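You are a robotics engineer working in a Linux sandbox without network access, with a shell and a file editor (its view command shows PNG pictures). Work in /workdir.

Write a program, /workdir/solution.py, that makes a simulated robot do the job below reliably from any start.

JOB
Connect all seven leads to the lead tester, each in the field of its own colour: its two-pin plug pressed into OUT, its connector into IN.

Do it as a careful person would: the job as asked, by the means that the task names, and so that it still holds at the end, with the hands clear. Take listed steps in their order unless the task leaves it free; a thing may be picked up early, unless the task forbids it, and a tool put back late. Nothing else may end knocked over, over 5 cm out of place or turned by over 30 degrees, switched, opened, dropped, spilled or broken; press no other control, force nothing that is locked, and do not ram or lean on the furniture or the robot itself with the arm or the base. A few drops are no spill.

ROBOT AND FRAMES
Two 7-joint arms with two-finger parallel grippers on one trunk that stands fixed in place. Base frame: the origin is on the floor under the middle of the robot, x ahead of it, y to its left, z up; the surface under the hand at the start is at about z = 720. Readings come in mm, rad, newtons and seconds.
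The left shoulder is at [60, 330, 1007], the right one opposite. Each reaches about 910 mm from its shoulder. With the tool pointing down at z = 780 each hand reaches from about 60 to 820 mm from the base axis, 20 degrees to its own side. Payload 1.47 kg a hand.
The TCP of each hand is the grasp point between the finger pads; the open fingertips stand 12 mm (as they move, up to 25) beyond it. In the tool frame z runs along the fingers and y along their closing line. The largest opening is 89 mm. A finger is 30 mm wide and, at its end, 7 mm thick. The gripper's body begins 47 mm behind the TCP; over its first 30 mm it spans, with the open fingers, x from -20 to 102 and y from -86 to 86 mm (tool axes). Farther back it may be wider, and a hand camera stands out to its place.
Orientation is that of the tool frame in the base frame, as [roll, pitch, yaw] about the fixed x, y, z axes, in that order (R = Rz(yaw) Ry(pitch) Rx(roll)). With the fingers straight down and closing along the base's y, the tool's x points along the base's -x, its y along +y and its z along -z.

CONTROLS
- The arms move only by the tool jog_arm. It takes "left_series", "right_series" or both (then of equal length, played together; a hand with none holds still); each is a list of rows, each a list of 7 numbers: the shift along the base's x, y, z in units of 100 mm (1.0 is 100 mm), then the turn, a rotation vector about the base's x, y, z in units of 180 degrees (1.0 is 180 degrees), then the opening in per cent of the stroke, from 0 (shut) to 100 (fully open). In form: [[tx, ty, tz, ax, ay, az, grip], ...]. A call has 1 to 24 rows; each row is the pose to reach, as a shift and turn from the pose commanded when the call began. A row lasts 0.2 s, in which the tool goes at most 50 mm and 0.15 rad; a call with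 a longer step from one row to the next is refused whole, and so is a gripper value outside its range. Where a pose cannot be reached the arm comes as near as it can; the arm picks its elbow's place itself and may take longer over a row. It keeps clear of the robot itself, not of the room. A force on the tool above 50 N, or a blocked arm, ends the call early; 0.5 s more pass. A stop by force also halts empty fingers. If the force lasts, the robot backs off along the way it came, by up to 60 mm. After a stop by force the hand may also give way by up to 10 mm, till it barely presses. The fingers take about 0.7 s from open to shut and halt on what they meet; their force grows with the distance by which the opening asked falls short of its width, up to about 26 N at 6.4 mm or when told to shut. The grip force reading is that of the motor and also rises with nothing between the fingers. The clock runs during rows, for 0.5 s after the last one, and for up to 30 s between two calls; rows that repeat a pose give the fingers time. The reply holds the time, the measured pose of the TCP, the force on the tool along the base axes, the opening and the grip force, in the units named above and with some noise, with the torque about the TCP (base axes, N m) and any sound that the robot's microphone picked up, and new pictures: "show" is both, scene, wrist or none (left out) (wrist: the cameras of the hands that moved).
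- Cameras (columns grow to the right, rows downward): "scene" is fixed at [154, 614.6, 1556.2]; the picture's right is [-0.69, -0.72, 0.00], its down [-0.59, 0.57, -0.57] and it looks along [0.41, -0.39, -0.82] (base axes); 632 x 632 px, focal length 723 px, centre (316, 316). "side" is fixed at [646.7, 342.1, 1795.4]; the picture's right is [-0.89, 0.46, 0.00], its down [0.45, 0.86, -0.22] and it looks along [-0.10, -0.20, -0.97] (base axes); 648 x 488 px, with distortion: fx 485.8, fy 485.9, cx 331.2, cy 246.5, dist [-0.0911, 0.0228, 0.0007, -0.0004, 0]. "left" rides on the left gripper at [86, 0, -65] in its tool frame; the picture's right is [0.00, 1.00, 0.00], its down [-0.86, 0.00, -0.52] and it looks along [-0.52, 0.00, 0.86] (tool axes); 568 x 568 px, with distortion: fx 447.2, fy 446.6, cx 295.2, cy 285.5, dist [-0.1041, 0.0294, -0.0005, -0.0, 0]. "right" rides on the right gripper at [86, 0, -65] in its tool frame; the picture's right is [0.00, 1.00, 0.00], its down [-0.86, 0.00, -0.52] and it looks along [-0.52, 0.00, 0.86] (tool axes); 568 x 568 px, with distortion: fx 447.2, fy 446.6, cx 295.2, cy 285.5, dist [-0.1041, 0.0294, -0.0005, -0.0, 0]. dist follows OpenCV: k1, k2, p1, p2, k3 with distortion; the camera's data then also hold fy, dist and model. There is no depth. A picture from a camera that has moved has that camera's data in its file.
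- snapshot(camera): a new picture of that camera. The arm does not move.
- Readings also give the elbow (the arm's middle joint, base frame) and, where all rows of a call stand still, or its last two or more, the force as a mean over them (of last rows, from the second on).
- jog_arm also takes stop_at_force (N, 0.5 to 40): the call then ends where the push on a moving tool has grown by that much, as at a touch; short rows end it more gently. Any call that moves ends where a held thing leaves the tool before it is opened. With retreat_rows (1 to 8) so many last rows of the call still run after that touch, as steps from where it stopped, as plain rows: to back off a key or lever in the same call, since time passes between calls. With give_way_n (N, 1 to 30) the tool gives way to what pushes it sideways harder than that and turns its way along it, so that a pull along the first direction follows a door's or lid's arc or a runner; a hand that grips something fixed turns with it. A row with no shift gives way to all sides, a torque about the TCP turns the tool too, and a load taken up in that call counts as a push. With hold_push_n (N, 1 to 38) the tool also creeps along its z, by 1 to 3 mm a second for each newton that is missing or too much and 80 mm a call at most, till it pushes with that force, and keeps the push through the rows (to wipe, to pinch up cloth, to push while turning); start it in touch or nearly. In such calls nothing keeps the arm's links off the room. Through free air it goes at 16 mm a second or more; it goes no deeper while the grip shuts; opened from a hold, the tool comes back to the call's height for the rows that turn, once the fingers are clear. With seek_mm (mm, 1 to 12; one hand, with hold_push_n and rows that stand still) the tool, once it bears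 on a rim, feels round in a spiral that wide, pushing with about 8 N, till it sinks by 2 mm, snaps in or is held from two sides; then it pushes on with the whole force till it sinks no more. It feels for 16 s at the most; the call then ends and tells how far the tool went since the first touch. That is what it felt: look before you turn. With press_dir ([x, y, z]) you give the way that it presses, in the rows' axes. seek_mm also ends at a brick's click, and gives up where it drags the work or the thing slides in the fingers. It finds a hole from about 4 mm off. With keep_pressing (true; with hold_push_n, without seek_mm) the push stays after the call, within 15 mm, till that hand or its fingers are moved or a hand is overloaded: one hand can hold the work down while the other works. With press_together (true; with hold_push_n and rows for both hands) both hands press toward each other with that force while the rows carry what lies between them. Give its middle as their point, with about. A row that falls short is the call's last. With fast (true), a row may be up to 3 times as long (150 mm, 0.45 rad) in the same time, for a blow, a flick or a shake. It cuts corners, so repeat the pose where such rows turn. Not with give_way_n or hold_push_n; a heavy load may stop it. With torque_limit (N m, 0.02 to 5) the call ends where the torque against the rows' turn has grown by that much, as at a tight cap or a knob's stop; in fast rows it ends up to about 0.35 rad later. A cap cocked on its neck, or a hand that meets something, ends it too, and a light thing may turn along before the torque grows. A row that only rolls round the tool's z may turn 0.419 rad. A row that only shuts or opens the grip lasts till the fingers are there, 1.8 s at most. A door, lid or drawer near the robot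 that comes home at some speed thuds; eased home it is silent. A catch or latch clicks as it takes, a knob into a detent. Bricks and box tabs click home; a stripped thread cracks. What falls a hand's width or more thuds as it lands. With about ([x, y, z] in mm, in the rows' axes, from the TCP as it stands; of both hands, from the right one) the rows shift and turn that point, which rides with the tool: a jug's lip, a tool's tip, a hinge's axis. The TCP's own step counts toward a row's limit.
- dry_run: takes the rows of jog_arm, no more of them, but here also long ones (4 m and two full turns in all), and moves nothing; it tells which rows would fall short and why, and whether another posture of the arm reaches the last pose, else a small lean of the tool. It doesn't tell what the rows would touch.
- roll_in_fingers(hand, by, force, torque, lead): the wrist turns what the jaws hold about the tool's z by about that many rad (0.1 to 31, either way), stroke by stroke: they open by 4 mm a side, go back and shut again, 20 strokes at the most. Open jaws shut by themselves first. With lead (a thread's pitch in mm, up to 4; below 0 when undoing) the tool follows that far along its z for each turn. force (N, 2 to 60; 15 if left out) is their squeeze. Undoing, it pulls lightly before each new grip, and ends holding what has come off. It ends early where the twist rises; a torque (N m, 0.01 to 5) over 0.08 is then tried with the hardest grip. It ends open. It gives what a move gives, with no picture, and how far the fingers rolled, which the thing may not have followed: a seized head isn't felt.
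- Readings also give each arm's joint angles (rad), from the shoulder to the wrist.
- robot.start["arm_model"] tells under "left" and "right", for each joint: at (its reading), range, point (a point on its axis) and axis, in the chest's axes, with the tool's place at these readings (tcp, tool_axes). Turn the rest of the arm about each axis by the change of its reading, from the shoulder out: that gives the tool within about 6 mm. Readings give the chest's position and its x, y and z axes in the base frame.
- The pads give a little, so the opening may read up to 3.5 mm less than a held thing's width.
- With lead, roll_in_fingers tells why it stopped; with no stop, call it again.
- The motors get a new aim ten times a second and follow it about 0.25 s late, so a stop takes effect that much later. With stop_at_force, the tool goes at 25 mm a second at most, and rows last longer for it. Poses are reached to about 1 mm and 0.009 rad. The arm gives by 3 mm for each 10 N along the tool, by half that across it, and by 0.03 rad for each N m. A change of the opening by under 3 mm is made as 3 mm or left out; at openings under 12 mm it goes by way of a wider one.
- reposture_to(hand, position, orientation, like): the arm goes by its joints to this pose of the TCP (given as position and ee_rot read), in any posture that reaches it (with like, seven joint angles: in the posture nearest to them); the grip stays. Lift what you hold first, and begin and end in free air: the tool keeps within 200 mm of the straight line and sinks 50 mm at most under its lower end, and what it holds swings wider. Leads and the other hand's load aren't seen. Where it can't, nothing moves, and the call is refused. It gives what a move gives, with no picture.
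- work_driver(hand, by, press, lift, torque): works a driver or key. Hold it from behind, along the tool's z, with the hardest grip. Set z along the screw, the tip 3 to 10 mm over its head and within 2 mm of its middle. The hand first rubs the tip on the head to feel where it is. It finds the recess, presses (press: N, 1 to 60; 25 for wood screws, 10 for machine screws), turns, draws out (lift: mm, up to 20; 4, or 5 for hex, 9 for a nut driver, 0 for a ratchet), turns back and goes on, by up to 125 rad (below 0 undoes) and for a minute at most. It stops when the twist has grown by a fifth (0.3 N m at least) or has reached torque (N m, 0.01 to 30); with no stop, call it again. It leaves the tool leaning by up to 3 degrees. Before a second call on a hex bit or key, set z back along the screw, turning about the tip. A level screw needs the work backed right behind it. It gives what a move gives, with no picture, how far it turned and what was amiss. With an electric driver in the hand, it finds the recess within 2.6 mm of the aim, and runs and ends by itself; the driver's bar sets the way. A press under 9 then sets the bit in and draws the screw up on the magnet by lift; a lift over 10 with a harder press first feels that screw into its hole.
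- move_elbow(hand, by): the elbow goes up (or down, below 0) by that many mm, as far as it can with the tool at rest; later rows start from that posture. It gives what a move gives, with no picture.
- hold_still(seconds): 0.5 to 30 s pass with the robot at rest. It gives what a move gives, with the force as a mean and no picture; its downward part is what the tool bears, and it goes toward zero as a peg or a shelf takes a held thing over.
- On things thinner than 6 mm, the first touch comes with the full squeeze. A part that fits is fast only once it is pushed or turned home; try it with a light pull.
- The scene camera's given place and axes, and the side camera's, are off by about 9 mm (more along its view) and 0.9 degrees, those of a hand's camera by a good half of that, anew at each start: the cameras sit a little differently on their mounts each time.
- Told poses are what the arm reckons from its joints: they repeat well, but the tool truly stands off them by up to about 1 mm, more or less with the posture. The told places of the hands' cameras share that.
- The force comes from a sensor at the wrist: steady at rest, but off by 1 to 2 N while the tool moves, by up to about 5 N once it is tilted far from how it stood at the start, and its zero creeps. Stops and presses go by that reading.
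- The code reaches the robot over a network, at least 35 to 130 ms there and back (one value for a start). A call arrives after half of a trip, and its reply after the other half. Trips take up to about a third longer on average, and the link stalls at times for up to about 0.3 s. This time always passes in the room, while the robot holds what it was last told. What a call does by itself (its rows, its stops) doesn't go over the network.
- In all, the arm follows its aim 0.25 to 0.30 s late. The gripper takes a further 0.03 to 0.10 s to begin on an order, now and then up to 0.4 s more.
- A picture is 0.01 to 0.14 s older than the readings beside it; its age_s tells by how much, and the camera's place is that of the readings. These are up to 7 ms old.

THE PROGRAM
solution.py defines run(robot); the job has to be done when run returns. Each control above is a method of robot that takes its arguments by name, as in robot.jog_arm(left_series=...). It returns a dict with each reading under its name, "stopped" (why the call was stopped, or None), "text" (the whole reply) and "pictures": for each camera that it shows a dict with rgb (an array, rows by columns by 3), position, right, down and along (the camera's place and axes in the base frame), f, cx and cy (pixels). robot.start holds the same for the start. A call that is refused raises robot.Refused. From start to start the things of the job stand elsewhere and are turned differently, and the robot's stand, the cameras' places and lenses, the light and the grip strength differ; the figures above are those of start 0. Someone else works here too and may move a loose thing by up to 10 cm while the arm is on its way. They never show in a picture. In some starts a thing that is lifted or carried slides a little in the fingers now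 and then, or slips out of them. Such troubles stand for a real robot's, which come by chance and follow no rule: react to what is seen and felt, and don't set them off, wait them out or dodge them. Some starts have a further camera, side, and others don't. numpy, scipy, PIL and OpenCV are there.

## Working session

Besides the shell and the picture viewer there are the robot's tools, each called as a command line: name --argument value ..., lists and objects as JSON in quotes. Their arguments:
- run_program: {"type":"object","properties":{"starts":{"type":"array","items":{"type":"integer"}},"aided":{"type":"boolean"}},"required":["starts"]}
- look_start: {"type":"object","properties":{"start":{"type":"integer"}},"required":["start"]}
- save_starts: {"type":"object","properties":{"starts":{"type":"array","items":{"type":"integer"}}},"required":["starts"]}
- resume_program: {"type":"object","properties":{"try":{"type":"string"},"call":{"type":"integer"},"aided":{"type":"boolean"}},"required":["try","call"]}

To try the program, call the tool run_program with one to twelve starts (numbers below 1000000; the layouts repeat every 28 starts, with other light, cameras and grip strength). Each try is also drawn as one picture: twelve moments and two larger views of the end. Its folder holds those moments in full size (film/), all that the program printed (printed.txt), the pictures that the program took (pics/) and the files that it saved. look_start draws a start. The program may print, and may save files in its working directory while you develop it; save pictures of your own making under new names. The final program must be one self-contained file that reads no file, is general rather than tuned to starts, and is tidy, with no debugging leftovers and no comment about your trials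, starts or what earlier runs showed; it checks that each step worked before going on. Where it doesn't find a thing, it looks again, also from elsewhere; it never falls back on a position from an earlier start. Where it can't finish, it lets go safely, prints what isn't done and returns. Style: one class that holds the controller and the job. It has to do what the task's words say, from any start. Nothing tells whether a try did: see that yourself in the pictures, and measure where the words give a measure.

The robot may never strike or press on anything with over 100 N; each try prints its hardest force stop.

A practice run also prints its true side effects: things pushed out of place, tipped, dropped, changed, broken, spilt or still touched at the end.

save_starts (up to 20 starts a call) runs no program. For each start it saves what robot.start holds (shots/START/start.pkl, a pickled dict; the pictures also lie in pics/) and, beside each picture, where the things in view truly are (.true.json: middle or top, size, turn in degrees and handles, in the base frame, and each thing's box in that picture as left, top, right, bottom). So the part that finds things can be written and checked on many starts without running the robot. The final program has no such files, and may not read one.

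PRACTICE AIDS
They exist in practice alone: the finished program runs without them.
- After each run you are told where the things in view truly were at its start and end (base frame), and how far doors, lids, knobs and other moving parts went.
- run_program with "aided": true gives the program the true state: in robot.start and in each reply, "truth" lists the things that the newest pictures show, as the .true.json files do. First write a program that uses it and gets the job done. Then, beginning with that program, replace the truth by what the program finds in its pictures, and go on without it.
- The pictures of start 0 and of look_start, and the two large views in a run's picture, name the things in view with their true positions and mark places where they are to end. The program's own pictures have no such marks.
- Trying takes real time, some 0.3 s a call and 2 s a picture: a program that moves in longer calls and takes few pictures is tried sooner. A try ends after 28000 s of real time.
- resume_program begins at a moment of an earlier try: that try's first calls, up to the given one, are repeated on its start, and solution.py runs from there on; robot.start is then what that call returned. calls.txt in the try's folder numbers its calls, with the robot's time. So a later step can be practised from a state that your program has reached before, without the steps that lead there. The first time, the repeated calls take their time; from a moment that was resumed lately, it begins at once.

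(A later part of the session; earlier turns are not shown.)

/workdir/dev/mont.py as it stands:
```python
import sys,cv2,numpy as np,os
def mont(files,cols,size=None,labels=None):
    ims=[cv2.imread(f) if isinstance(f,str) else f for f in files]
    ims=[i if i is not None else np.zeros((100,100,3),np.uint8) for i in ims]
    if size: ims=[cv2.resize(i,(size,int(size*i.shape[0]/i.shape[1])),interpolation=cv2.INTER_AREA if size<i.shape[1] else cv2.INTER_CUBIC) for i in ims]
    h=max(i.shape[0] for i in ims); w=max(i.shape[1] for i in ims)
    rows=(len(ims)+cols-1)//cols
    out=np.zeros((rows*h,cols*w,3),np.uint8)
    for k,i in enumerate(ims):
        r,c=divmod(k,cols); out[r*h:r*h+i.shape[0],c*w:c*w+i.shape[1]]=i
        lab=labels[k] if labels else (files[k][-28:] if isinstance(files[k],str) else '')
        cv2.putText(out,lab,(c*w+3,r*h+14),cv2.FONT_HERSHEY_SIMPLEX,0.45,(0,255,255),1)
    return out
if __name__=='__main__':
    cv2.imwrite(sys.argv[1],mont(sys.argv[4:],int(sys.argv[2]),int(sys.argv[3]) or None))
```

View /workdir/view/a.png

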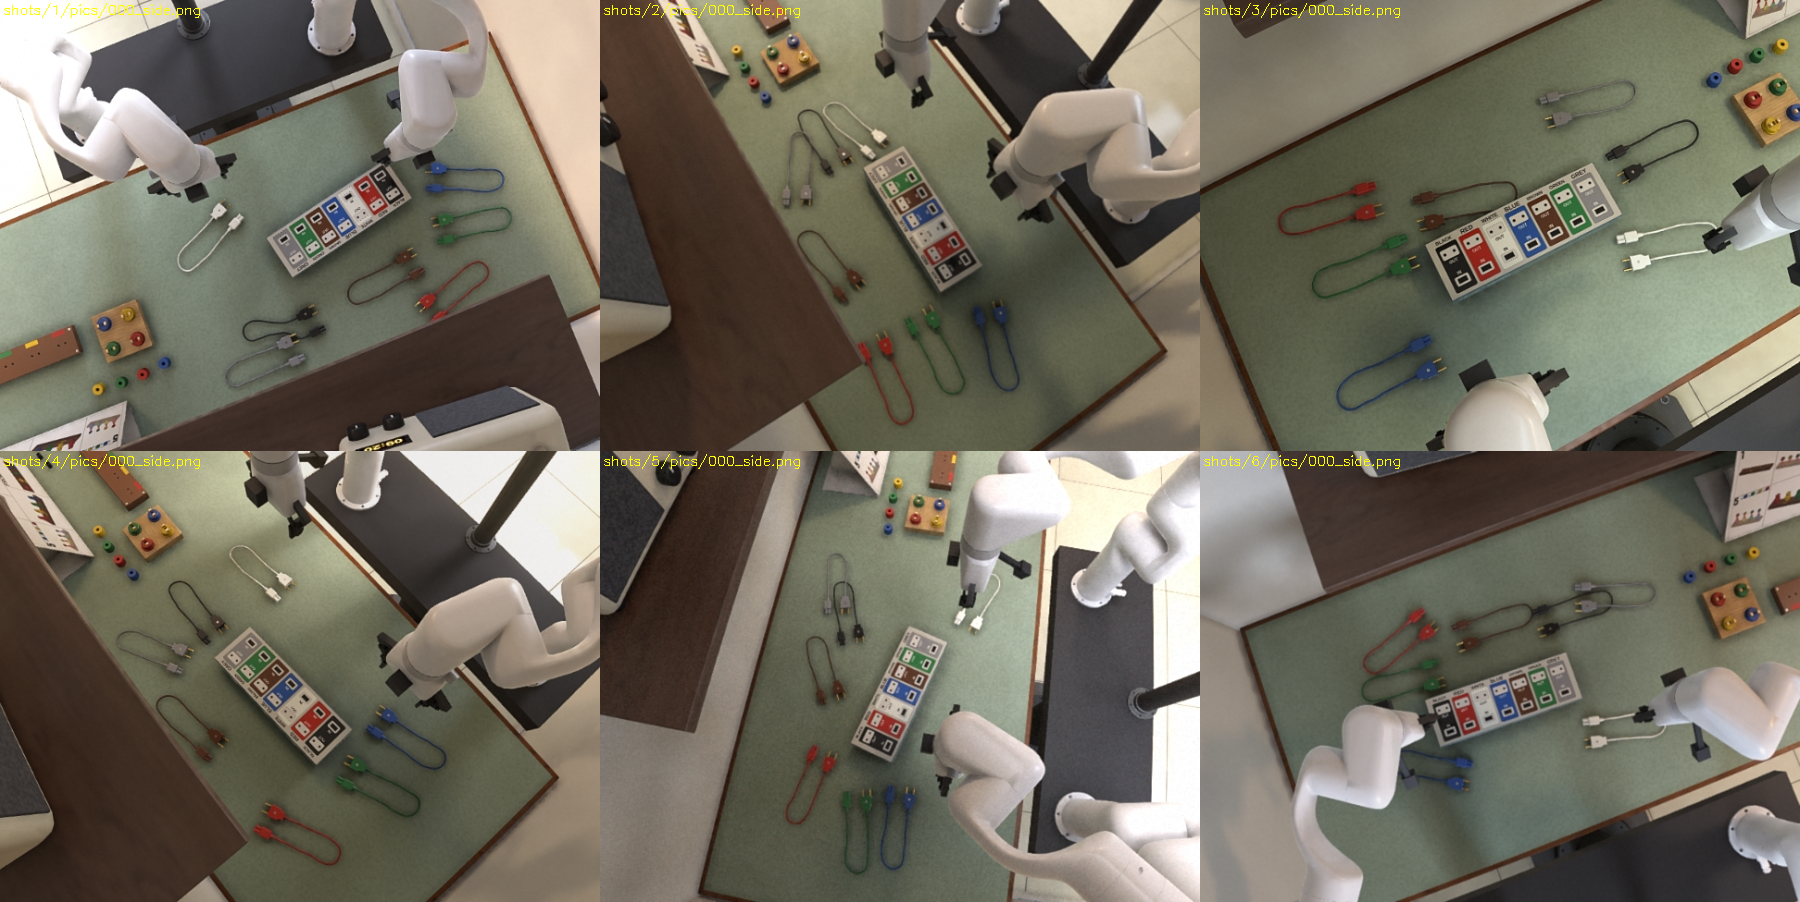

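View /workdir/view/b.png

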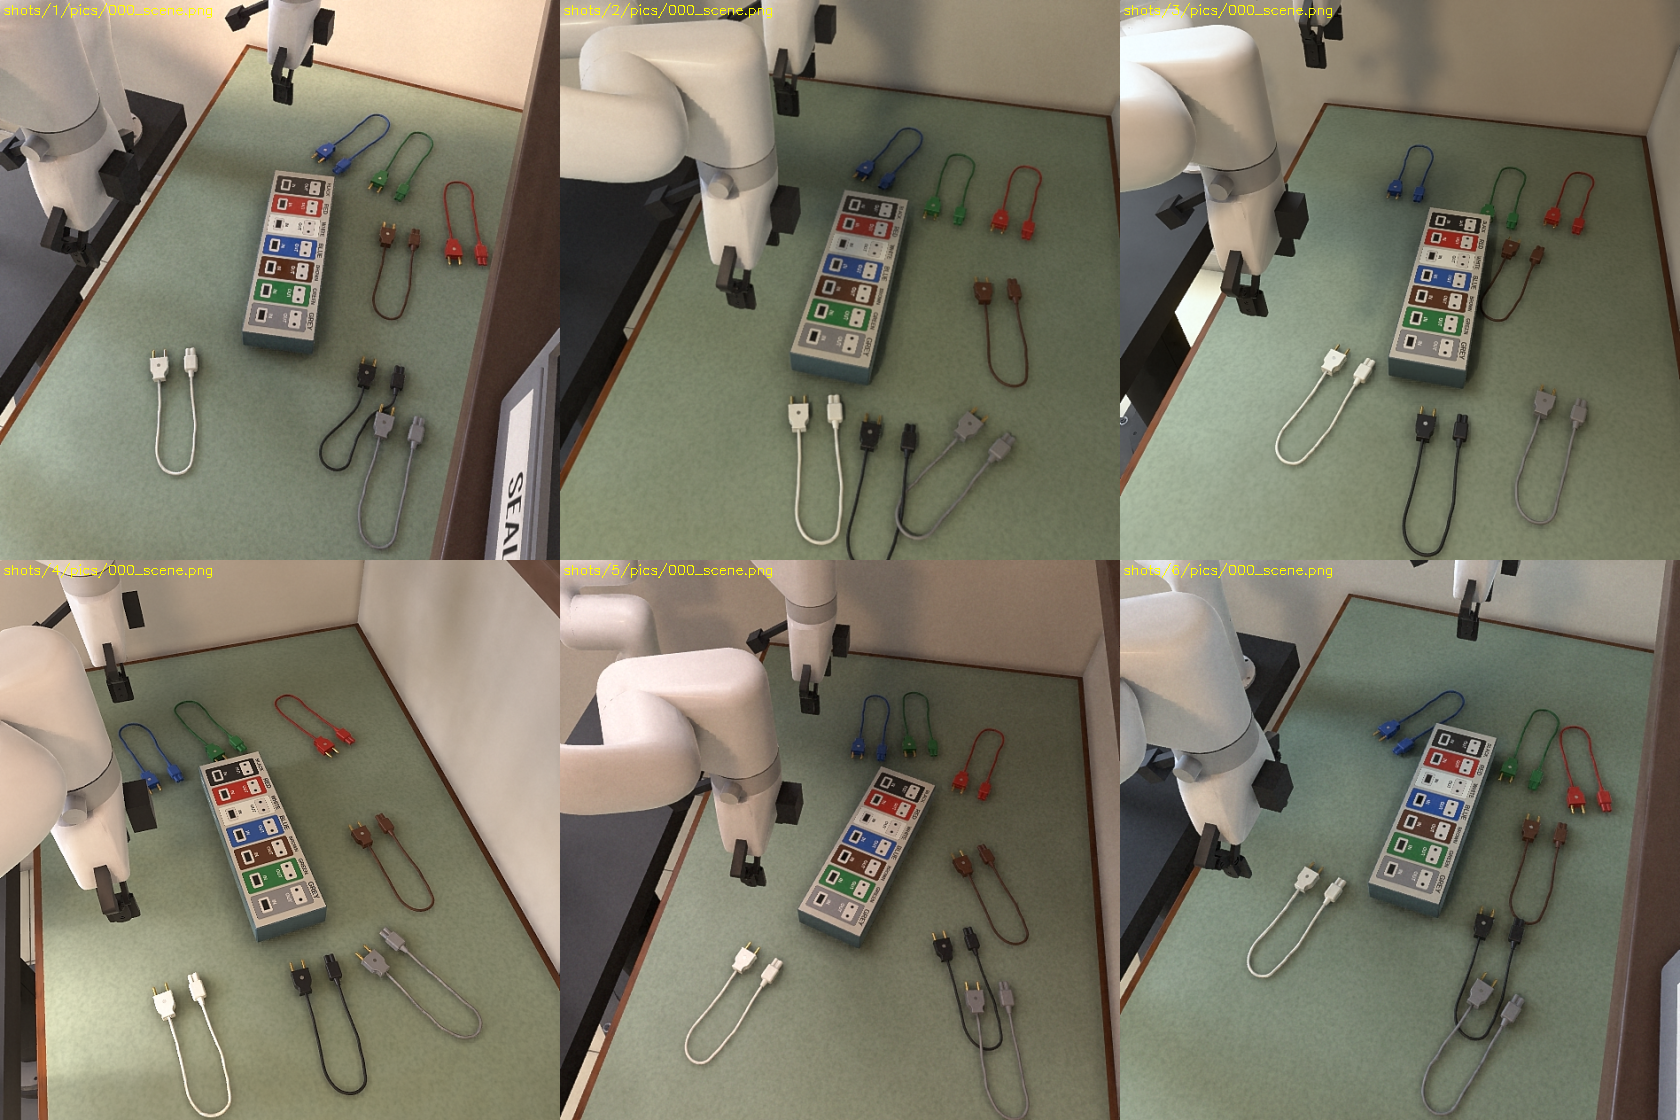

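```bash
cd /workdir; python3 dev/mont.py view/a.png 4 480 shots/{7,8,9,10,11,12,13,14,15,16,17,18}/pics/000_side.png;  python3 dev/mont.py view/b.png 3 600 shots/{19,20,21,22,23,24,25,26,27}/pics/000_side.png; grep -v "plug\|connector\|==" view/over.txt | head; python3 - <<'E'
import json,glob
from collections import Counter
c=Counter()
for f in glob.glob('/workdir/shots/*/pics/*.true.json'):
    t=json.load(open(f))
    for x in t['things']: c[x['name']]+=1
print(c)
E
```

```text
Counter({'black lead': 112, 'black lead plug': 112, 'black lead connector': 112, 'red lead': 112, 'red lead plug': 112, 'red lead connector': 112, 'white lead': 112, 'white lead plug': 112, 'white lead connector': 112, 'blue lead': 112, 'blue lead plug': 112, 'blue lead connector': 112, 'brown lead': 112, 'brown lead plug': 112, 'brown lead connector': 112, 'green lead': 112})
```

View /workdir/view/a.png

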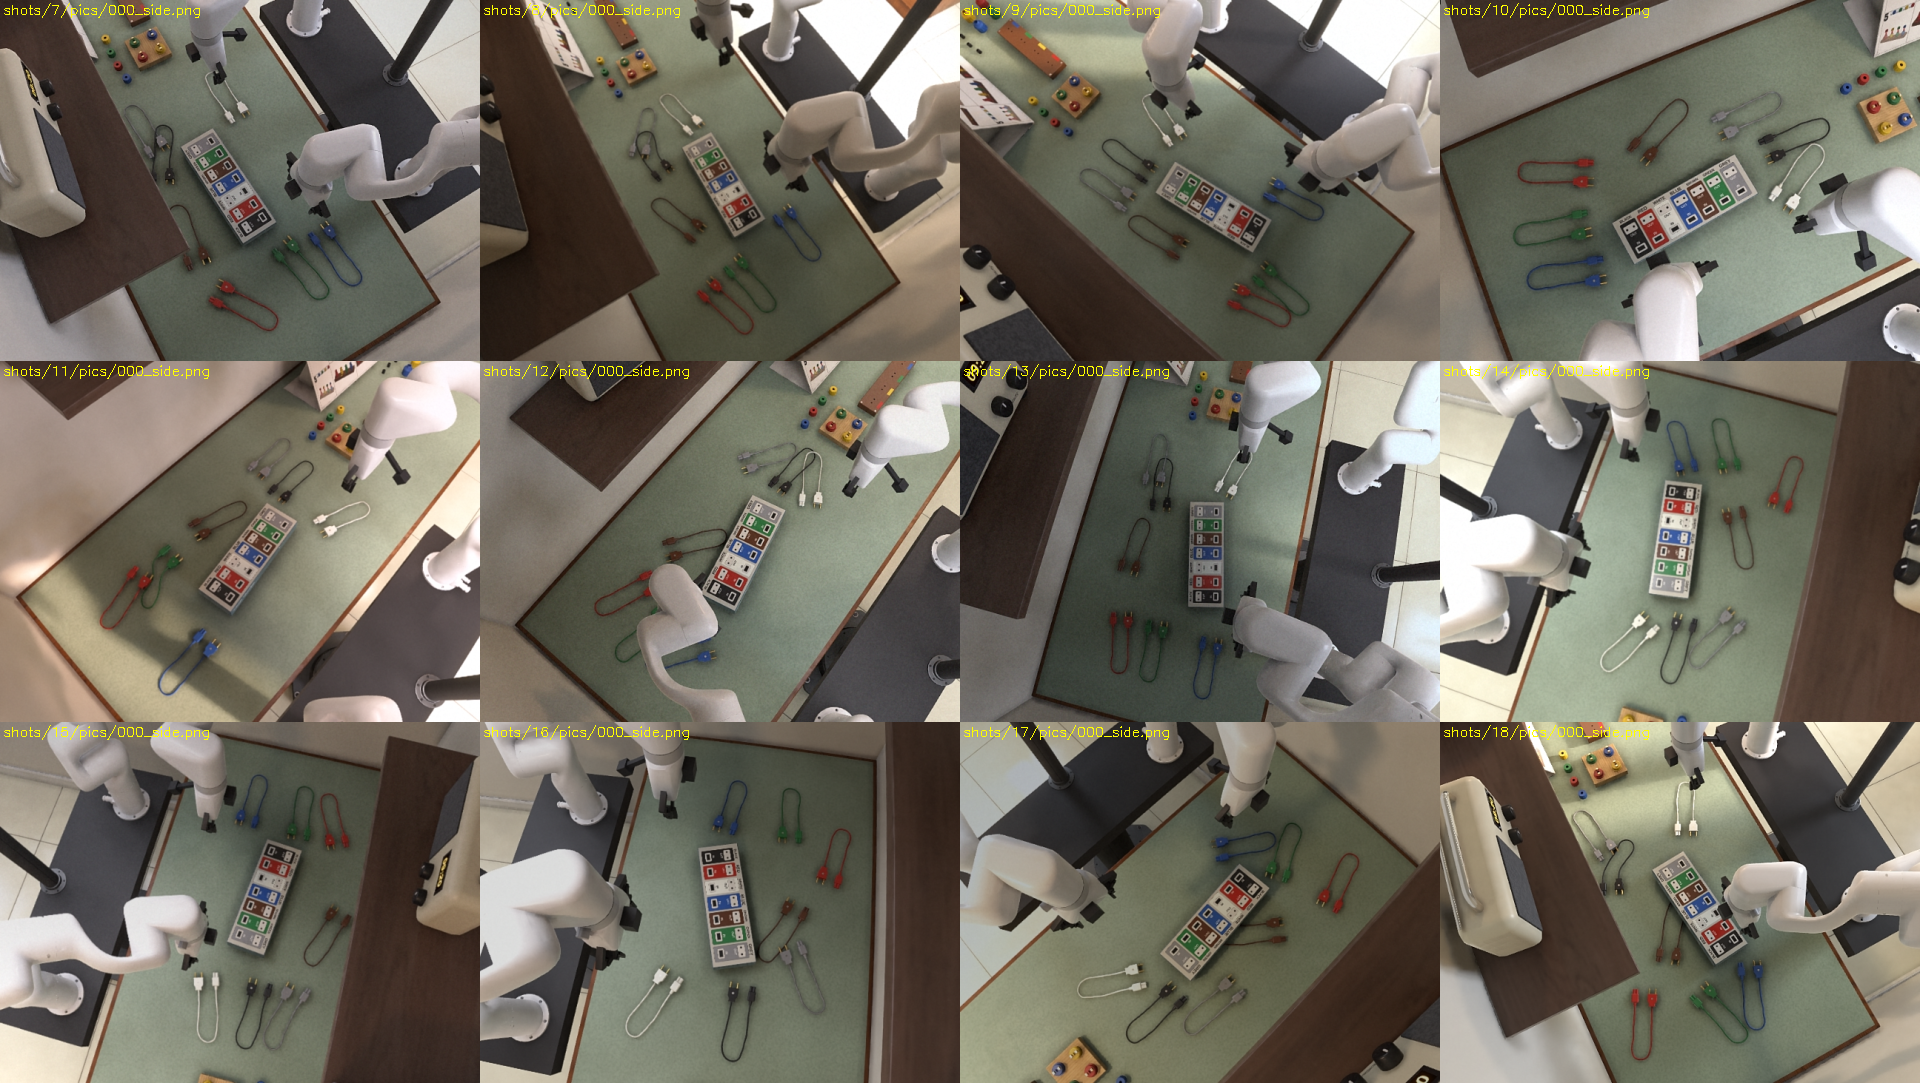

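View /workdir/view/b.png

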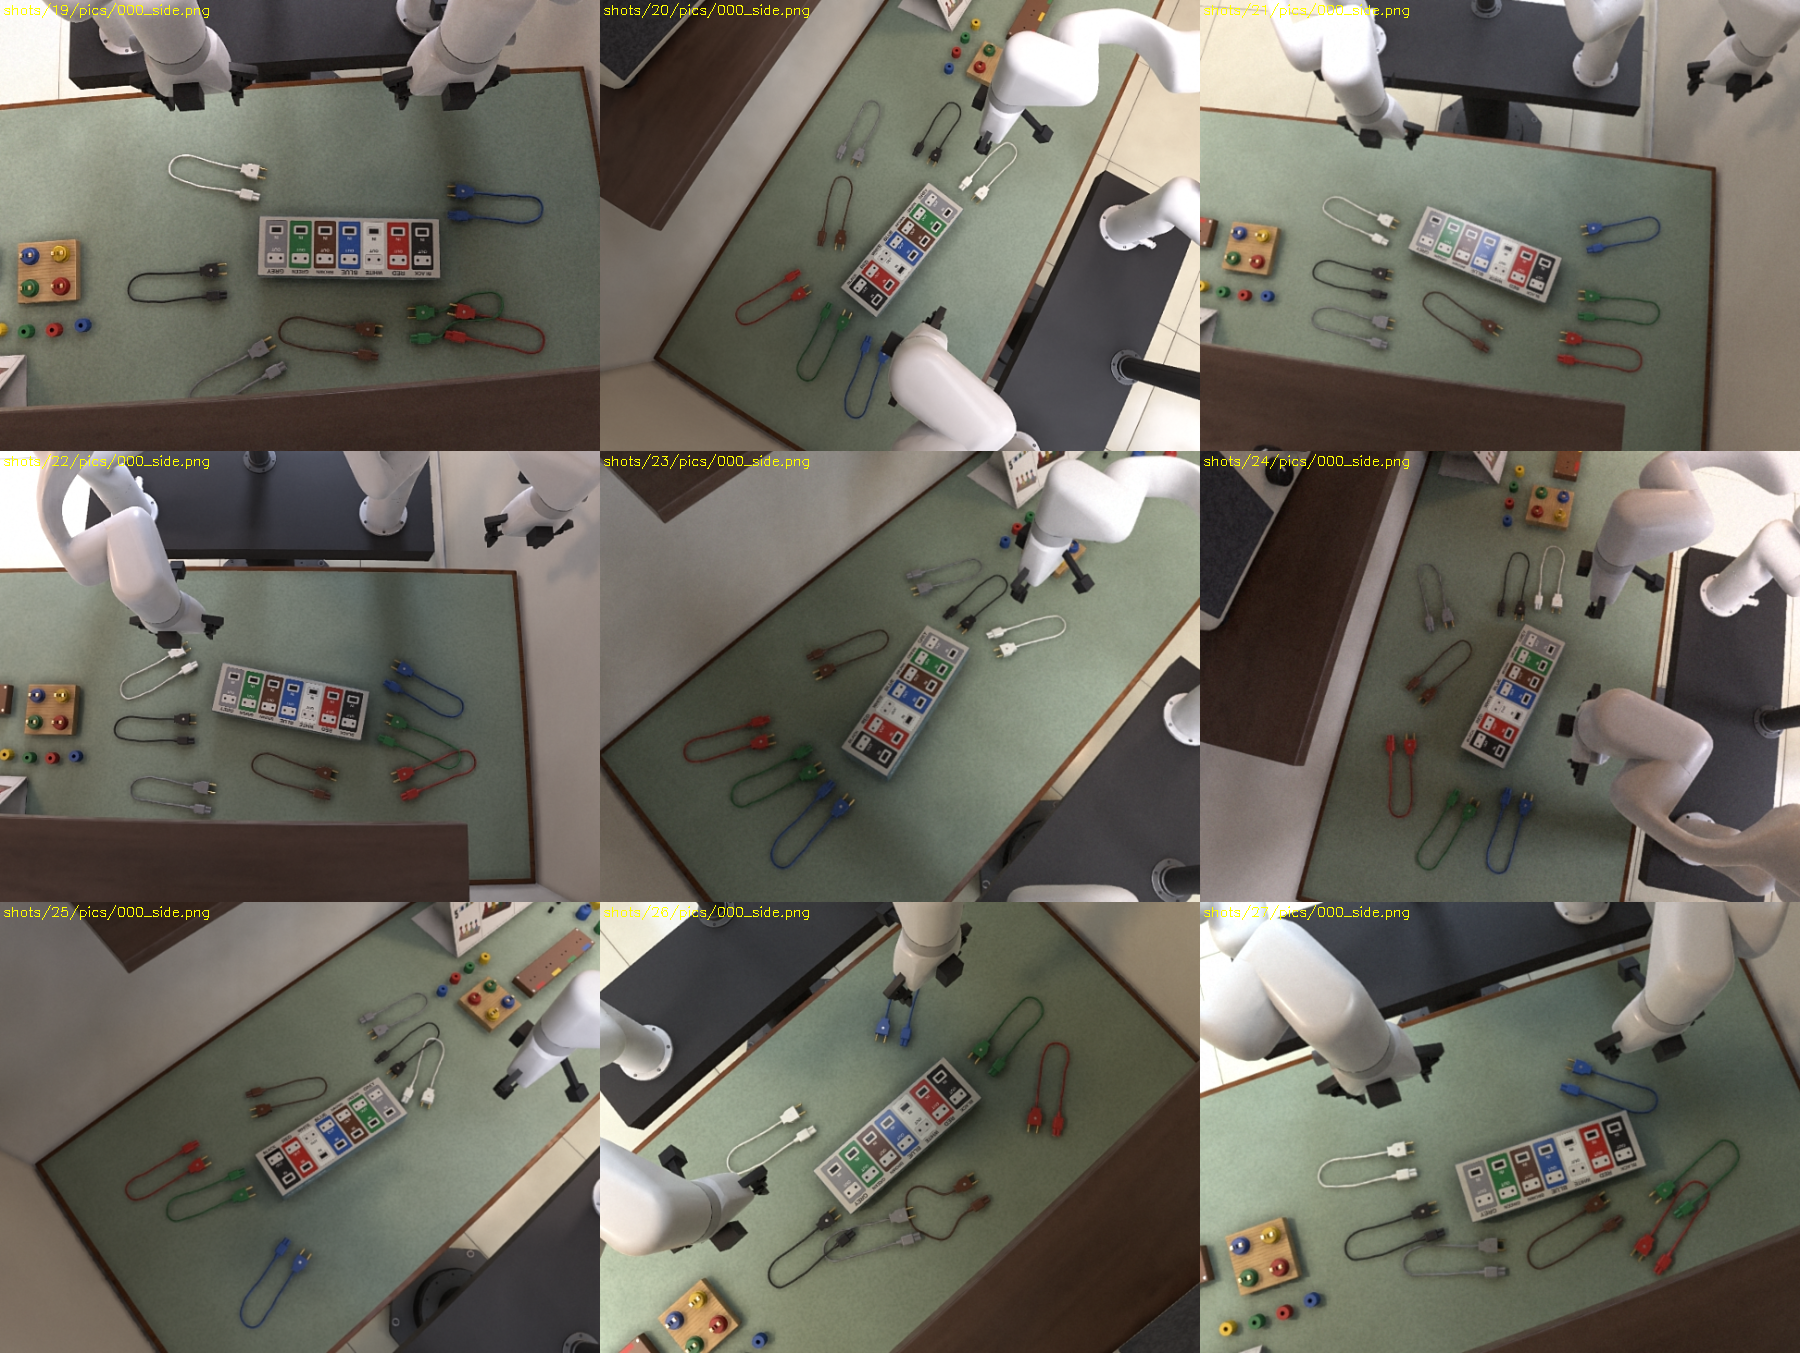

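```bash
cd /workdir; cat > dev/base.py <<'E'
import time, pickle, os
import numpy as np, cv2
from scipy.spatial.transform import Rotation as Rot
X,Y,Z=np.eye(3)
def rv(v): return Rot.from_rotvec(v).as_matrix()
def logR(R): return Rot.from_matrix(R).as_rotvec()
DOWN=np.diag([-1.,1,-1])
class B:
    def __init__(s,robot):
        s.r=robot; s.last=robot.start; s.cmd={}; s.grip={}; s.n=0; s.t0=time.time()
        for h in('left','right'):
            s.cmd[h]=s.pose(h); s.grip[h]=min(100,s.last[h+'_finger_gap']/0.889)
    def pose(s,h):
        return np.array(s.last[h+'_position'],float),Rot.from_euler('xyz',s.last[h+'_ee_rot']).as_matrix()
    def go(s,h,p=None,R=None,g=None,step=45,turn=0.14,hold=0,**kw):
        p0,R0=s.cmd[h]
        p=p0 if p is None else np.array(p,float); R=R0 if R is None else R
        if g is not None: s.grip[h]=g/0.889
        w=logR(R@R0.T); n=max(1,int(np.ceil(max(np.linalg.norm(p-p0)/step,np.linalg.norm(w)/turn))))
        if n+hold>24:
            s.go(h,(p+p0)/2,rv(w/2)@R0,None,step,turn,0,**kw); return s.go(h,p,R,None,step,turn,hold,**kw)
        rows=[[*((p-p0)*k/n/100),*(w*k/n/np.pi),min(100,s.grip[h])] for k in list(range(1,n+1))+[n]*hold]
        t=time.time()
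        s.last=s.r.jog_arm(**{h+'_series':[[float(x) for x in r] for r in rows]},**kw)
        pm,Rm=s.pose(h)
        s.cmd[h]=(p,R)
        if s.last['stopped'] or 'hold_push_n' in kw: s.cmd[h]=(pm,Rm)
        print(f"go {h} n={n} t={s.last['time_s']} real={time.time()-t:.1f} p={pm} err={np.round(pm-p,1)} {np.round(logR(Rm@R.T),3)} F={s.last[h+'_ft_force']} gap={s.last[h+'_finger_gap']} gf={s.last[h+'_finger_force']} q={s.last[h+'_joint angles']} stop={s.last['stopped']}",flush=True)
        return s.last
    def snap(s,c,tag=''):
        t=time.time()
        r=s.r.snapshot(camera=c); s.n+=1
        pic=r['pictures'][c]
        d={k:v for k,v in r.items() if k not in('pictures',)}
        pickle.dump((pic,d),open(f'p{s.n:03d}_{c}_{tag}.pkl','wb'))
        print('snap',s.n,c,tag,f'real={time.time()-t:.1f}',r.get('time_s'),flush=True)
        return pic
def tool(yaw,tilt):
    """yaw (deg) from the default; tilt>0 leans the fingers toward the camera side"""
    return rv(Z*np.radians(yaw))@DOWN@rv(Y*np.radians(tilt))
E
cat > dev/e1.py <<'E'
def run(robot):
    b=B(robot); print(os.getcwd()); print(dir(robot))
    b.go('left',[400,420,1050])
    # camera straight down over tester
    b.go('right',[560,60,1000],tool(0,0)); print(b.last['text'])
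    b.snap('right','a')
    b.go('right',[600,60,960],tool(0,31)); b.snap('right','b')
    b.go('right',[540,60,860],tool(0,31)); b.snap('right','c')
    b.go('right',[560,60,830],tool(0,0),g=30); b.snap('right','d')
    b.go('right',[400,-110,800],tool(0,31),g=88); b.snap('right','e')
    b.go('right',[470,-80,800],tool(-90,45)); b.snap('right','f')
    b.go('right',[449,-105,760],tool(-90,45),g=45); b.snap('right','g')
    b.snap('scene'); b.snap('side')
    print(robot.dry_run(right_series=[[3.5,0,0,0,0,0,50]])['text'])
    b.go('right',[449,-105,900])
E
cat dev/base.py dev/e1.py > solution.py
```

```text
(no output)
```

run_program --starts '[0]' --aided true

```text
start 0: the program ran to its end; ended at 17 s after 19 calls; force stops 0; side effects: none; picture: runs/003_start0/film.png
truly, at the start (base frame, mm): black lead middle [629.0, -224.0, 723.0]; black lead plug middle [604.0, -115.0, 727.0], turned 0.0 degrees; black lead connector middle [656.0, -117.0, 727.0], turned 0.0 degrees; red lead middle [720.0, 462.0, 723.0]; red lead plug middle [767.0, 360.0, 727.0], turned -142.0 degrees; red lead connector middle [806.0, 393.0, 727.0], turned -142.0 degrees; white lead middle [477.0, -208.0, 723.0]; white lead plug middle [449.0, -100.0, 727.0], turned 1.0 degrees; white lead connector middle [501.0, -101.0, 727.0], turned 1.0 degrees; blue lead middle [368.0, 503.0, 723.0]; blue lead plug middle [403.0, 397.0, 727.0], turned -148.0 degrees; blue lead connector middle [447.0, 426.0, 727.0], turned -148.0 degrees; brown lead middle [802.0, 78.0, 723.0]; brown lead plug middle [758.0, 181.0, 727.0], turned 10.0 degrees; brown lead connector middle [809.0, 188.0, 727.0], turned 10.0 degrees; green lead middle [695.0, 386.0, 723.0]
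truly, at the end (base frame, mm): black lead middle [629.0, -224.0, 723.0]; black lead plug middle [604.0, -115.0, 727.0], turned 0.0 degrees; black lead connector middle [656.0, -117.0, 727.0], turned 0.0 degrees; red lead middle [720.0, 462.0, 723.0]; red lead plug middle [767.0, 360.0, 727.0], turned -142.0 degrees; red lead connector middle [806.0, 393.0, 727.0], turned -142.0 degrees; white lead middle [477.0, -208.0, 723.0]; white lead plug middle [449.0, -100.0, 727.0], turned 1.0 degrees; white lead connector middle [501.0, -101.0, 727.0], turned 1.0 degrees; blue lead middle [368.0, 503.0, 723.0]; blue lead plug middle [403.0, 397.0, 727.0], turned -148.0 degrees; blue lead connector middle [447.0, 426.0, 727.0], turned -148.0 degrees; brown lead middle [802.0, 78.0, 723.0]; brown lead plug middle [758.0, 181.0, 727.0], turned 10.0 degrees; brown lead connector middle [809.0, 188.0, 727.0], turned 10.0 degrees; green lead middle [695.0, 386.0, 723.0]
[0.405, 0.632, 0.426, 1.107, -0.25, 1.454, -2.354] stop=None
time_s: 4.0
left_position: [399.8, 419.8, 1049.7]
left_ee_rot: [-3.141, 0.002, 3.141]
left_ft_force: [0.2, 0.1, -0.1]
left_wrist_torque: [-0.02, 0.03, 0.0]
left_finger_gap: 88.9
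left_finger_force: 0.0
left_joint angles: [0.941, -0.782, -0.841, 2.187, -0.553, 1.543, -2.854]
left_elbow: [-15.1, 500.0, 1240.0]
right_position: [560.0, 59.6, 1001.5]
right_ee_rot: [-3.138, 0.0, 3.142]
right_ft_force: [-0.1, 0.1, -0.1]
right_wrist_torque: [0.0, -0.02, -0.01]
right_finger_gap: 88.9
right_finger_force: 0.0
right_joint angles: [0.405, 0.632, 0.426, 1.107, -0.25, 1.454, -2.354]
right_elbow: [246.0, -227.1, 1214.9]
right joints allow a turn about the tool's z of: [5.76, -0.698]
chest position: [-0.0, 0.1, 1006.9]
chest axes: [[1.0, 0.0, 0.0], [0.0, 1.0, 0.0], [0.0, 0.0, 1.0]]
snap 1 right a real=0.8 None
go right n=4 t=5.8 real=0.5 p=[572.8  59.1 987.6] err=[-27.2  -0.9  27.6] [-0.001 -0.366 -0.001] F=[-0.1, 0.4, 0.4] gap=88.9 gf=0.0 q=[0.489, 0.965, 0.408, 0.543, -0.22, 1.801, -2.424] stop=None
snap 2 right b real=0.8 None
go right n=3 t=7.2 real=0.4 p=[512.7  59.3 887.4] err=[-27.3  -0.7  27.4] [-0.001 -0.366 -0.001] F=[-0.4, 0.1, 0.2] gap=88.9 gf=0.1 q=[0.335, 0.663, 0.471, 1.391, -0.173, 1.278, -2.342] stop=None
snap 3 right c real=0.7 None
go right n=4 t=8.8 real=0.4 p=[532.2  59.3 856.6] err=[-27.8  -0.7  26.6] [-0.002 -0.365  0.   ] F=[0.3, -0.5, -0.9] gap=29.6 gf=0.0 q=[0.483, 0.461, 0.291, 1.859, -0.632, 0.656, -1.941] stop=None
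snap 4 right d real=0.6 None
go right n=6 t=10.8 real=0.5 p=[ 372.3 -110.1  827.5] err=[-27.7  -0.1  27.5] [ 0.001 -0.367  0.001] F=[-0.3, 0.5, 0.1] gap=87.6 gf=0.0 q=[0.091, 0.049, 0.478, 2.41, 0.096, 0.838, -2.642] stop=None
snap 5 right e real=0.5 None
go right n=12 t=13.9 real=1.0 p=[442.7 -80.3 827.1] err=[-27.3  -0.3  27.1] [-0.366  0.    -0.004] F=[0.9, -0.5, -1.2] gap=87.6 gf=0.1 q=[0.07, 0.124, 0.415, 2.419, 0.693, 0.513, -1.684] stop=None
snap 6 right f real=0.6 None
go right n=2 t=15.5 real=0.4 p=[ 421.7 -105.6  787. ] err=[-27.3  -0.6  27. ] [-0.366 -0.001 -0.005] F=[0.7, -0.2, -1.0] gap=44.7 gf=0.1 q=[0.038, 0.164, 0.435, 2.512, 0.838, 0.414, -1.869] stop=None
snap 7 right g real=0.6 None
snap 8 scene  real=0.5 None
snap 9 side  real=0.5 None
every row is in reach
go right n=4 t=17.3 real=0.4 p=[ 422.1 -105.6  927.3] err=[-26.9  -0.6  27.3] [-0.366 -0.001 -0.005] F=[0.6, -0.3, -1.3] gap=44.7 gf=0.0 q=[0.012, -0.209, 0.377, 2.433, 0.639, 0.841, -1.599] stop=None
```

```bash
cd /workdir; ls runs/003_start0 runs/003_start0/*/; head -20 runs/003_start0/printed.txt; cat runs/003_start0/calls.txt | head -30; python3 dev/mont.py view/a.png 3 0 $(ls runs/003_start0/pics/*right.png | tail -6)
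```

```text
runs/003_start0:
calls.txt
film
film.png
p001_right_a.pkl
p002_right_b.pkl
p003_right_c.pkl
p004_right_d.pkl
p005_right_e.pkl
p006_right_f.pkl
p007_right_g.pkl
p008_scene_.pkl
p009_side_.pkl
pics
printed.txt
solution.py

runs/003_start0/film/:
00_0s.png
01_0s.png
02_6s.png
03_6s.png
04_6s.png
05_11s.png
06_11s.png
07_16s.png
08_16s.png
09_16s.png
10_17s.png
11_17s.png

runs/003_start0/pics/:
000_left.json
000_left.png
000_right.json
000_right.png
000_scene.json
000_scene.png
000_side.json
000_side.png
003_right.json
003_right.png
006_right.json
006_right.png
008_right.json
008_right.png
010_right.json
010_right.png
012_right.json
012_right.png
015_right.json
015_right.png
017_right.json
017_right.png
018_scene.json
018_scene.png
019_side.json
019_side.png
/workdir/runs/003_start0
['Refused', '__class__', '__delattr__', '__dict__', '__dir__', '__doc__', '__eq__', '__firstlineno__', '__format__', '__ge__', '__getattr__', '__getattribute__', '__getstate__', '__gt__', '__hash__', '__init__', '__init_subclass__', '__le__', '__lt__', '__module__', '__ne__', '__new__', '__reduce__', '__reduce_ex__', '__repr__', '__setattr__', '__sizeof__', '__static_attributes__', '__str__', '__subclasshook__', '__weakref__', '_answer', '_n', 'start']
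go left n=5 t=1.8 real=0.5 p=[ 400.1  420.4 1049.9] err=[ 0.1  0.4 -0.1] [-0.002  0.    -0.   ] F=[-0.1, -0.3, 0.0] gap=88.9 gf=0.1 q=[0.942, -0.78, -0.845, 2.183, -0.553, 1.543, -2.855] stop=None
go right n=4 t=4.0 real=0.6 p=[ 560.    59.6 1001.5] err=[ 0.  -0.4  1.5] [-0.004 -0.     0.   ] F=[-0.1, 0.1, -0.1] gap=88.9 gf=0.0 q=[0.405, 0.632, 0.426, 1.107, -0.25, 1.454, -2.354] stop=None
time_s: 4.0
left_position: [399.8, 419.8, 1049.7]
left_ee_rot: [-3.141, 0.002, 3.141]
left_ft_force: [0.2, 0.1, -0.1]
left_wrist_torque: [-0.02, 0.03, 0.0]
left_finger_gap: 88.9
left_finger_force: 0.0
left_joint angles: [0.941, -0.782, -0.841, 2.187, -0.553, 1.543, -2.854]
left_elbow: [-15.1, 500.0, 1240.0]
right_position: [560.0, 59.6, 1001.5]
right_ee_rot: [-3.138, 0.0, 3.142]
right_ft_force: [-0.1, 0.1, -0.1]
right_wrist_torque: [0.0, -0.02, -0.01]
right_finger_gap: 88.9
right_finger_force: 0.0
right_joint angles: [0.405, 0.632, 0.426, 1.107, -0.25, 1.454, -2.354]
1 1.8 s jog_arm
2 4.0 s jog_arm
3 4.0 s snapshot
4 5.8 s jog_arm
5 5.9 s snapshot
6 7.2 s jog_arm
7 7.3 s snapshot
8 8.8 s jog_arm
9 8.8 s snapshot
10 10.8 s jog_arm
11 10.8 s snapshot
12 13.9 s jog_arm
13 13.9 s snapshot
14 15.5 s jog_arm
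15 15.5 s snapshot
16 15.6 s snapshot
17 15.7 s snapshot
18 15.7 s dry_run
19 17.3 s jog_arm
```

View /workdir/view/a.png

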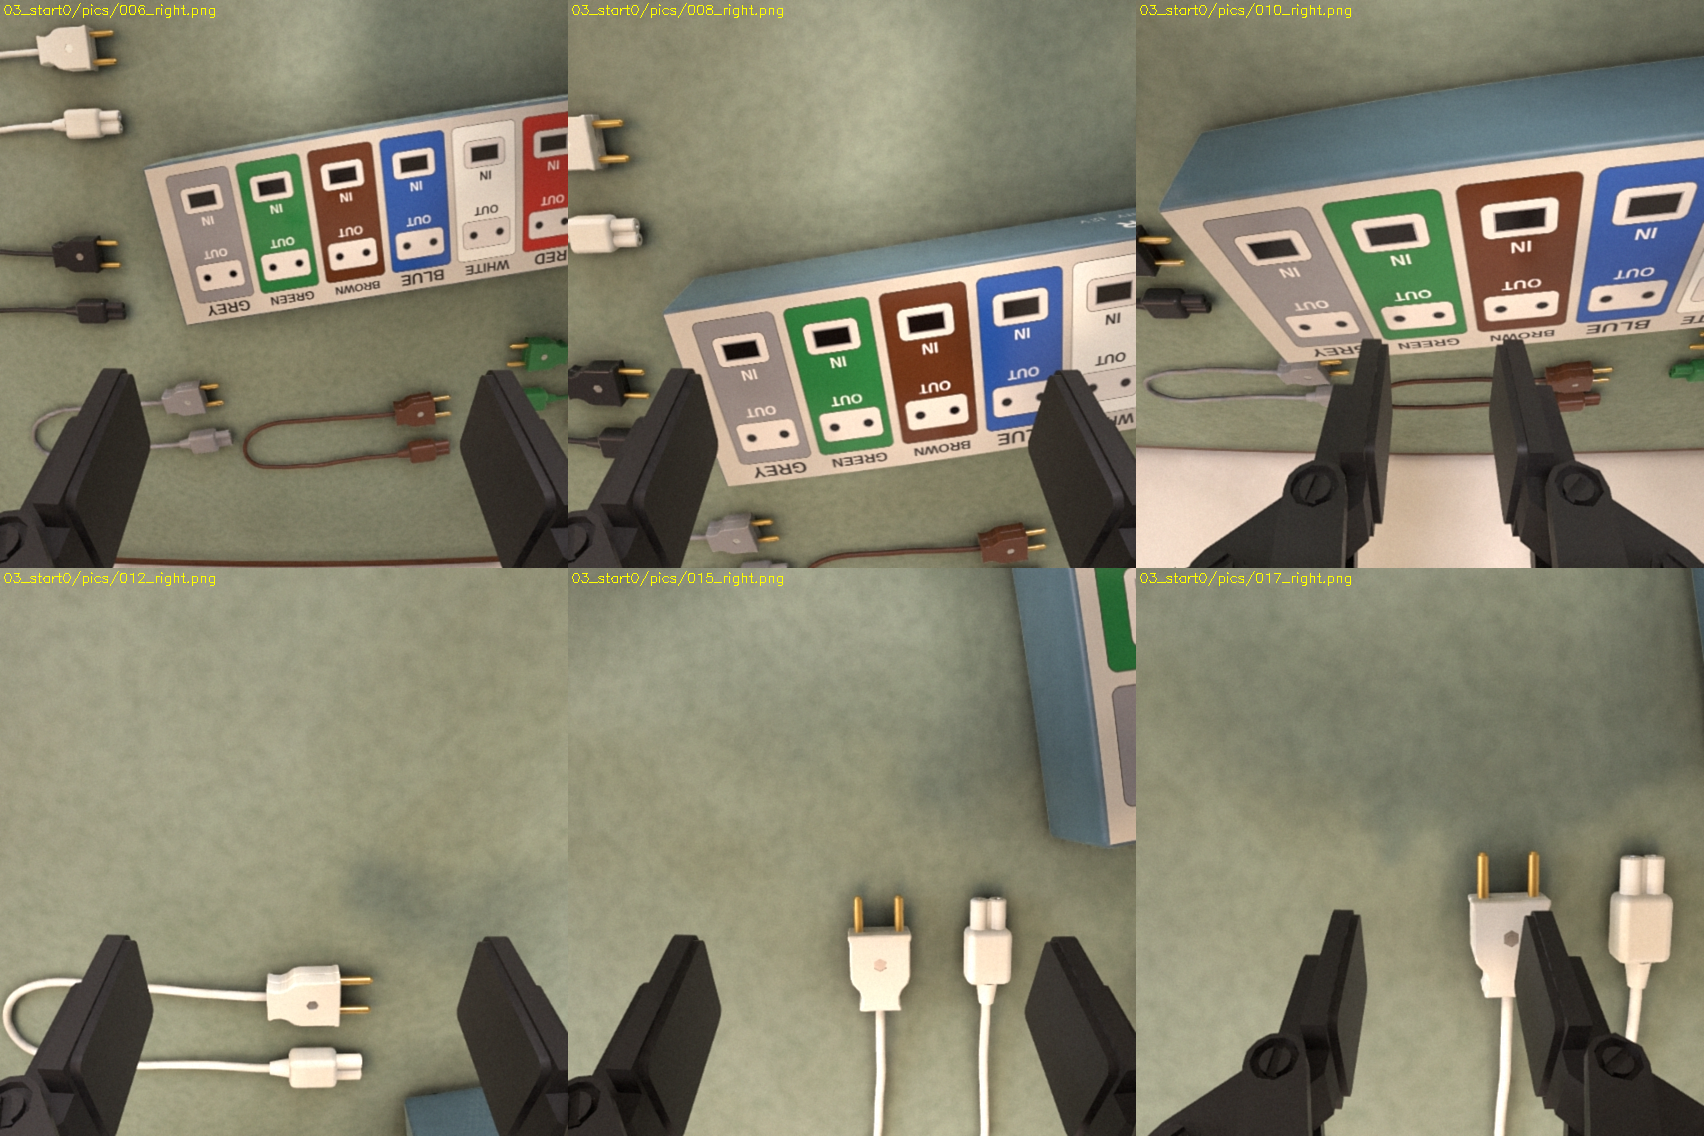

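```bash
cd /workdir; cat > dev/cam.py <<'E'
import numpy as np, cv2, pickle, json, glob
class Cam:
    def __init__(s,p):
        s.rgb=p['rgb']; s.o=np.array(p['position'],float)
        s.R=np.array([p['right'],p['down'],p['along']],float)
        u,_,vt=np.linalg.svd(s.R); s.R=u@vt
        s.f=np.array([p['f'],p.get('fy',p['f'])]); s.c=np.array([p['cx'],p['cy']])
        s.d=np.array(p.get('dist',np.zeros(5)),float)
    def proj(s,P):
        q=(np.asarray(P,float)-s.o)@s.R.T
        x,y=q[...,0]/q[...,2],q[...,1]/q[...,2]
        k1,k2,p1,p2,k3=s.d; r=x*x+y*y; a=1+r*(k1+r*(k2+r*k3))
        return np.stack([x*a+2*p1*x*y+p2*(r+2*x*x),y*a+p1*(r+2*y*y)+2*p2*x*y],-1)*s.f+s.c
    def ray(s,uv):
        K=np.array([[s.f[0],0,s.c[0]],[0,s.f[1],s.c[1]],[0,0,1]])
        n=cv2.undistortPoints(np.asarray(uv,float).reshape(-1,1,2),K,s.d).reshape(-1,2)
        return np.c_[n,np.ones(len(n))]@s.R
    def onz(s,uv,z):
        r=s.ray(uv); return s.o+r*((z-s.o[2])/r[:,2])[:,None]
    def rect(s,o,ex,ey,nx,ny):
        i,j=np.meshgrid(np.arange(nx),np.arange(ny))
        P=np.array(o,float)+i[...,None]*np.array(ex,float)+j[...,None]*np.array(ey,float)
        uv=s.proj(P).astype(np.float32)
        return cv2.remap(s.rgb,uv[...,0],uv[...,1],cv2.INTER_CUBIC)
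def load(f):
    if f.endswith('.pkl'):
        p,d=pickle.load(open(f,'rb')); c=Cam(p); c.data=d; return c
    p=json.load(open(f[:-4]+'.json')); p['rgb']=cv2.imread(f)[...,::-1].copy(); return Cam(p)
def save(f,rgb): cv2.imwrite(f,rgb[...,::-1])
E
cat > dev/m1.py <<'E'
import sys; sys.path.insert(0,'dev')
from cam import *
from scipy.optimize import least_squares
fs=sorted(glob.glob('runs/003_start0/pics/*right.png'))[1:5]
cams=[load(f) for f in fs]
def holes(c):
    g=cv2.cvtColor(c.rgb,cv2.COLOR_RGB2GRAY).astype(np.float32)
    cl=cv2.morphologyEx(g,cv2.MORPH_CLOSE,np.ones((15,15),np.uint8))
    m=((g<0.45*cl)&(cl>150)).astype(np.uint8)
    n,l,st,ce=cv2.connectedComponentsWithStats(m)
    out=[]
    for i in range(1,n):
        w,h,a=st[i,2:]
        if a>8 and a>0.6*w*h and 0.6<w/h<1.9: out.append(ce[i])
    return np.array(out)
for z in(760,764,768,772):
  print(z)
  for c in cams:
    P=c.onz(holes(c),z); P=P[np.argsort(P[:,1])]; P=P[(P[:,0]>560)&(P[:,0]<660)]
    print(np.round(P[:8,:2],1).tolist())
E
python3 dev/m1.py
```

```text
760
[[612.6, -5.0], [609.5, 14.0], [604.6, 43.0], [601.4, 62.1], [596.6, 91.2], [593.4, 110.1], [588.5, 139.2], [585.3, 158.1]]
[[610.4, -5.0], [607.2, 14.1], [602.1, 43.1], [599.0, 62.0], [594.4, 91.1], [591.1, 110.0], [586.3, 138.9], [583.1, 157.9]]
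[[611.3, -5.1], [608.0, 13.9], [603.0, 43.1], [583.4, 55.6], [599.8, 62.0], [594.9, 91.1], [575.3, 103.5], [591.6, 110.2]]
[[595.5, 56.6], [588.1, 96.2], [587.0, 106.4], [599.4, 143.8], [580.0, 146.1], [578.8, 156.4], [596.2, 163.6]]
764
[[610.7, -4.1], [607.7, 14.6], [602.9, 43.2], [599.7, 62.1], [595.0, 90.8], [591.8, 109.5], [587.0, 138.2], [583.8, 156.9]]
[[608.9, -4.1], [605.8, 14.7], [600.8, 43.3], [597.7, 62.0], [593.1, 90.7], [589.9, 109.3], [585.1, 137.9], [582.0, 156.7]]
[[607.9, -3.9], [604.7, 14.8], [599.8, 43.4], [580.6, 55.6], [596.6, 62.0], [591.8, 90.5], [572.6, 102.6], [588.6, 109.2]]
[[590.1, 56.7], [583.0, 95.1], [581.9, 104.9], [593.9, 141.1], [575.1, 143.4], [574.0, 153.4], [590.8, 160.3]]
768
[[608.9, -3.3], [606.0, 15.2], [601.1, 43.4], [598.1, 62.0], [593.4, 90.4], [590.3, 108.8], [585.5, 137.2], [582.4, 155.6]]
[[607.5, -3.3], [604.4, 15.3], [599.4, 43.5], [596.4, 61.9], [591.9, 90.3], [588.7, 108.6], [584.0, 136.8], [580.9, 155.4]]
[[604.5, -2.6], [601.4, 15.7], [596.6, 43.7], [577.8, 55.7], [593.5, 61.9], [588.8, 89.9], [569.9, 101.8], [585.7, 108.2]]
[[653.8, 8.5], [584.8, 56.8], [577.9, 93.9], [576.9, 103.4], [588.5, 138.4], [570.3, 140.6], [569.2, 150.3], [585.5, 157.0]]
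772
[[607.1, -2.4], [604.2, 15.8], [599.4, 43.7], [596.4, 62.0], [591.8, 90.0], [588.7, 108.2], [584.0, 136.1], [580.9, 154.3]]
[[606.0, -2.4], [603.0, 15.9], [598.1, 43.7], [595.1, 61.9], [590.6, 89.8], [587.5, 108.0], [582.8, 135.8], [579.8, 154.1]]
[[601.2, -1.3], [598.1, 16.6], [593.4, 44.1], [574.9, 55.8], [590.3, 61.9], [585.7, 89.3], [567.3, 100.9], [582.7, 107.2]]
[[646.1, 10.2], [579.5, 56.9], [572.8, 92.8], [571.8, 102.0], [583.0, 135.8], [565.5, 137.9], [564.4, 147.2], [580.1, 153.7]]
```

```bash
cd /workdir; cat > dev/m2.py <<'E'
import sys; sys.path.insert(0,'dev')
from cam import *
fs=sorted(glob.glob('runs/003_start0/pics/*right.png'))
c=load(fs[2]); 
a=np.arctan2(608.9-582.0,156.7+4.1); 
u=np.array([np.cos(a),np.sin(a),0]); v=np.array([-np.sin(a),np.cos(a),0])
o=np.array([583.55,147.3,764]) # blue OUT
def grid(im,x0,y0,s,sx=1,sy=1):
    im=im.copy()
    for k in range(-300,300,10):
        x=int((k-x0)*s*sx); y=int((k-y0)*s*sy)
        cv2.line(im,(x,0),(x,8),(255,255,0),1); cv2.putText(im,str(k),(x-8,20),0,0.35,(255,255,0),1)
        cv2.line(im,(0,y),(8,y),(255,255,0),1); cv2.putText(im,str(k),(10,y+4),0,0.35,(255,255,0),1)
    return im
s=6
im=c.rect(o-185*v-80*u,v/s,u/s,260*s,125*s)
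save('view/a.png',grid(im,-185,-80,s))
s=10
c=load(fs[5])
im=c.rect([425,-60,727.5],[1/s,0,0],[0,-1/s,0],100*s,90*s)
c=load(fs[6])
im2=c.rect([425,-60,727.5],[1/s,0,0],[0,-1/s,0],100*s,90*s)
save('view/b.png',np.hstack([grid(im,-24,-40,s),grid(im2,-24,-40,s)]))
E
python3 dev/m2.py
```

```text
(no output)
```

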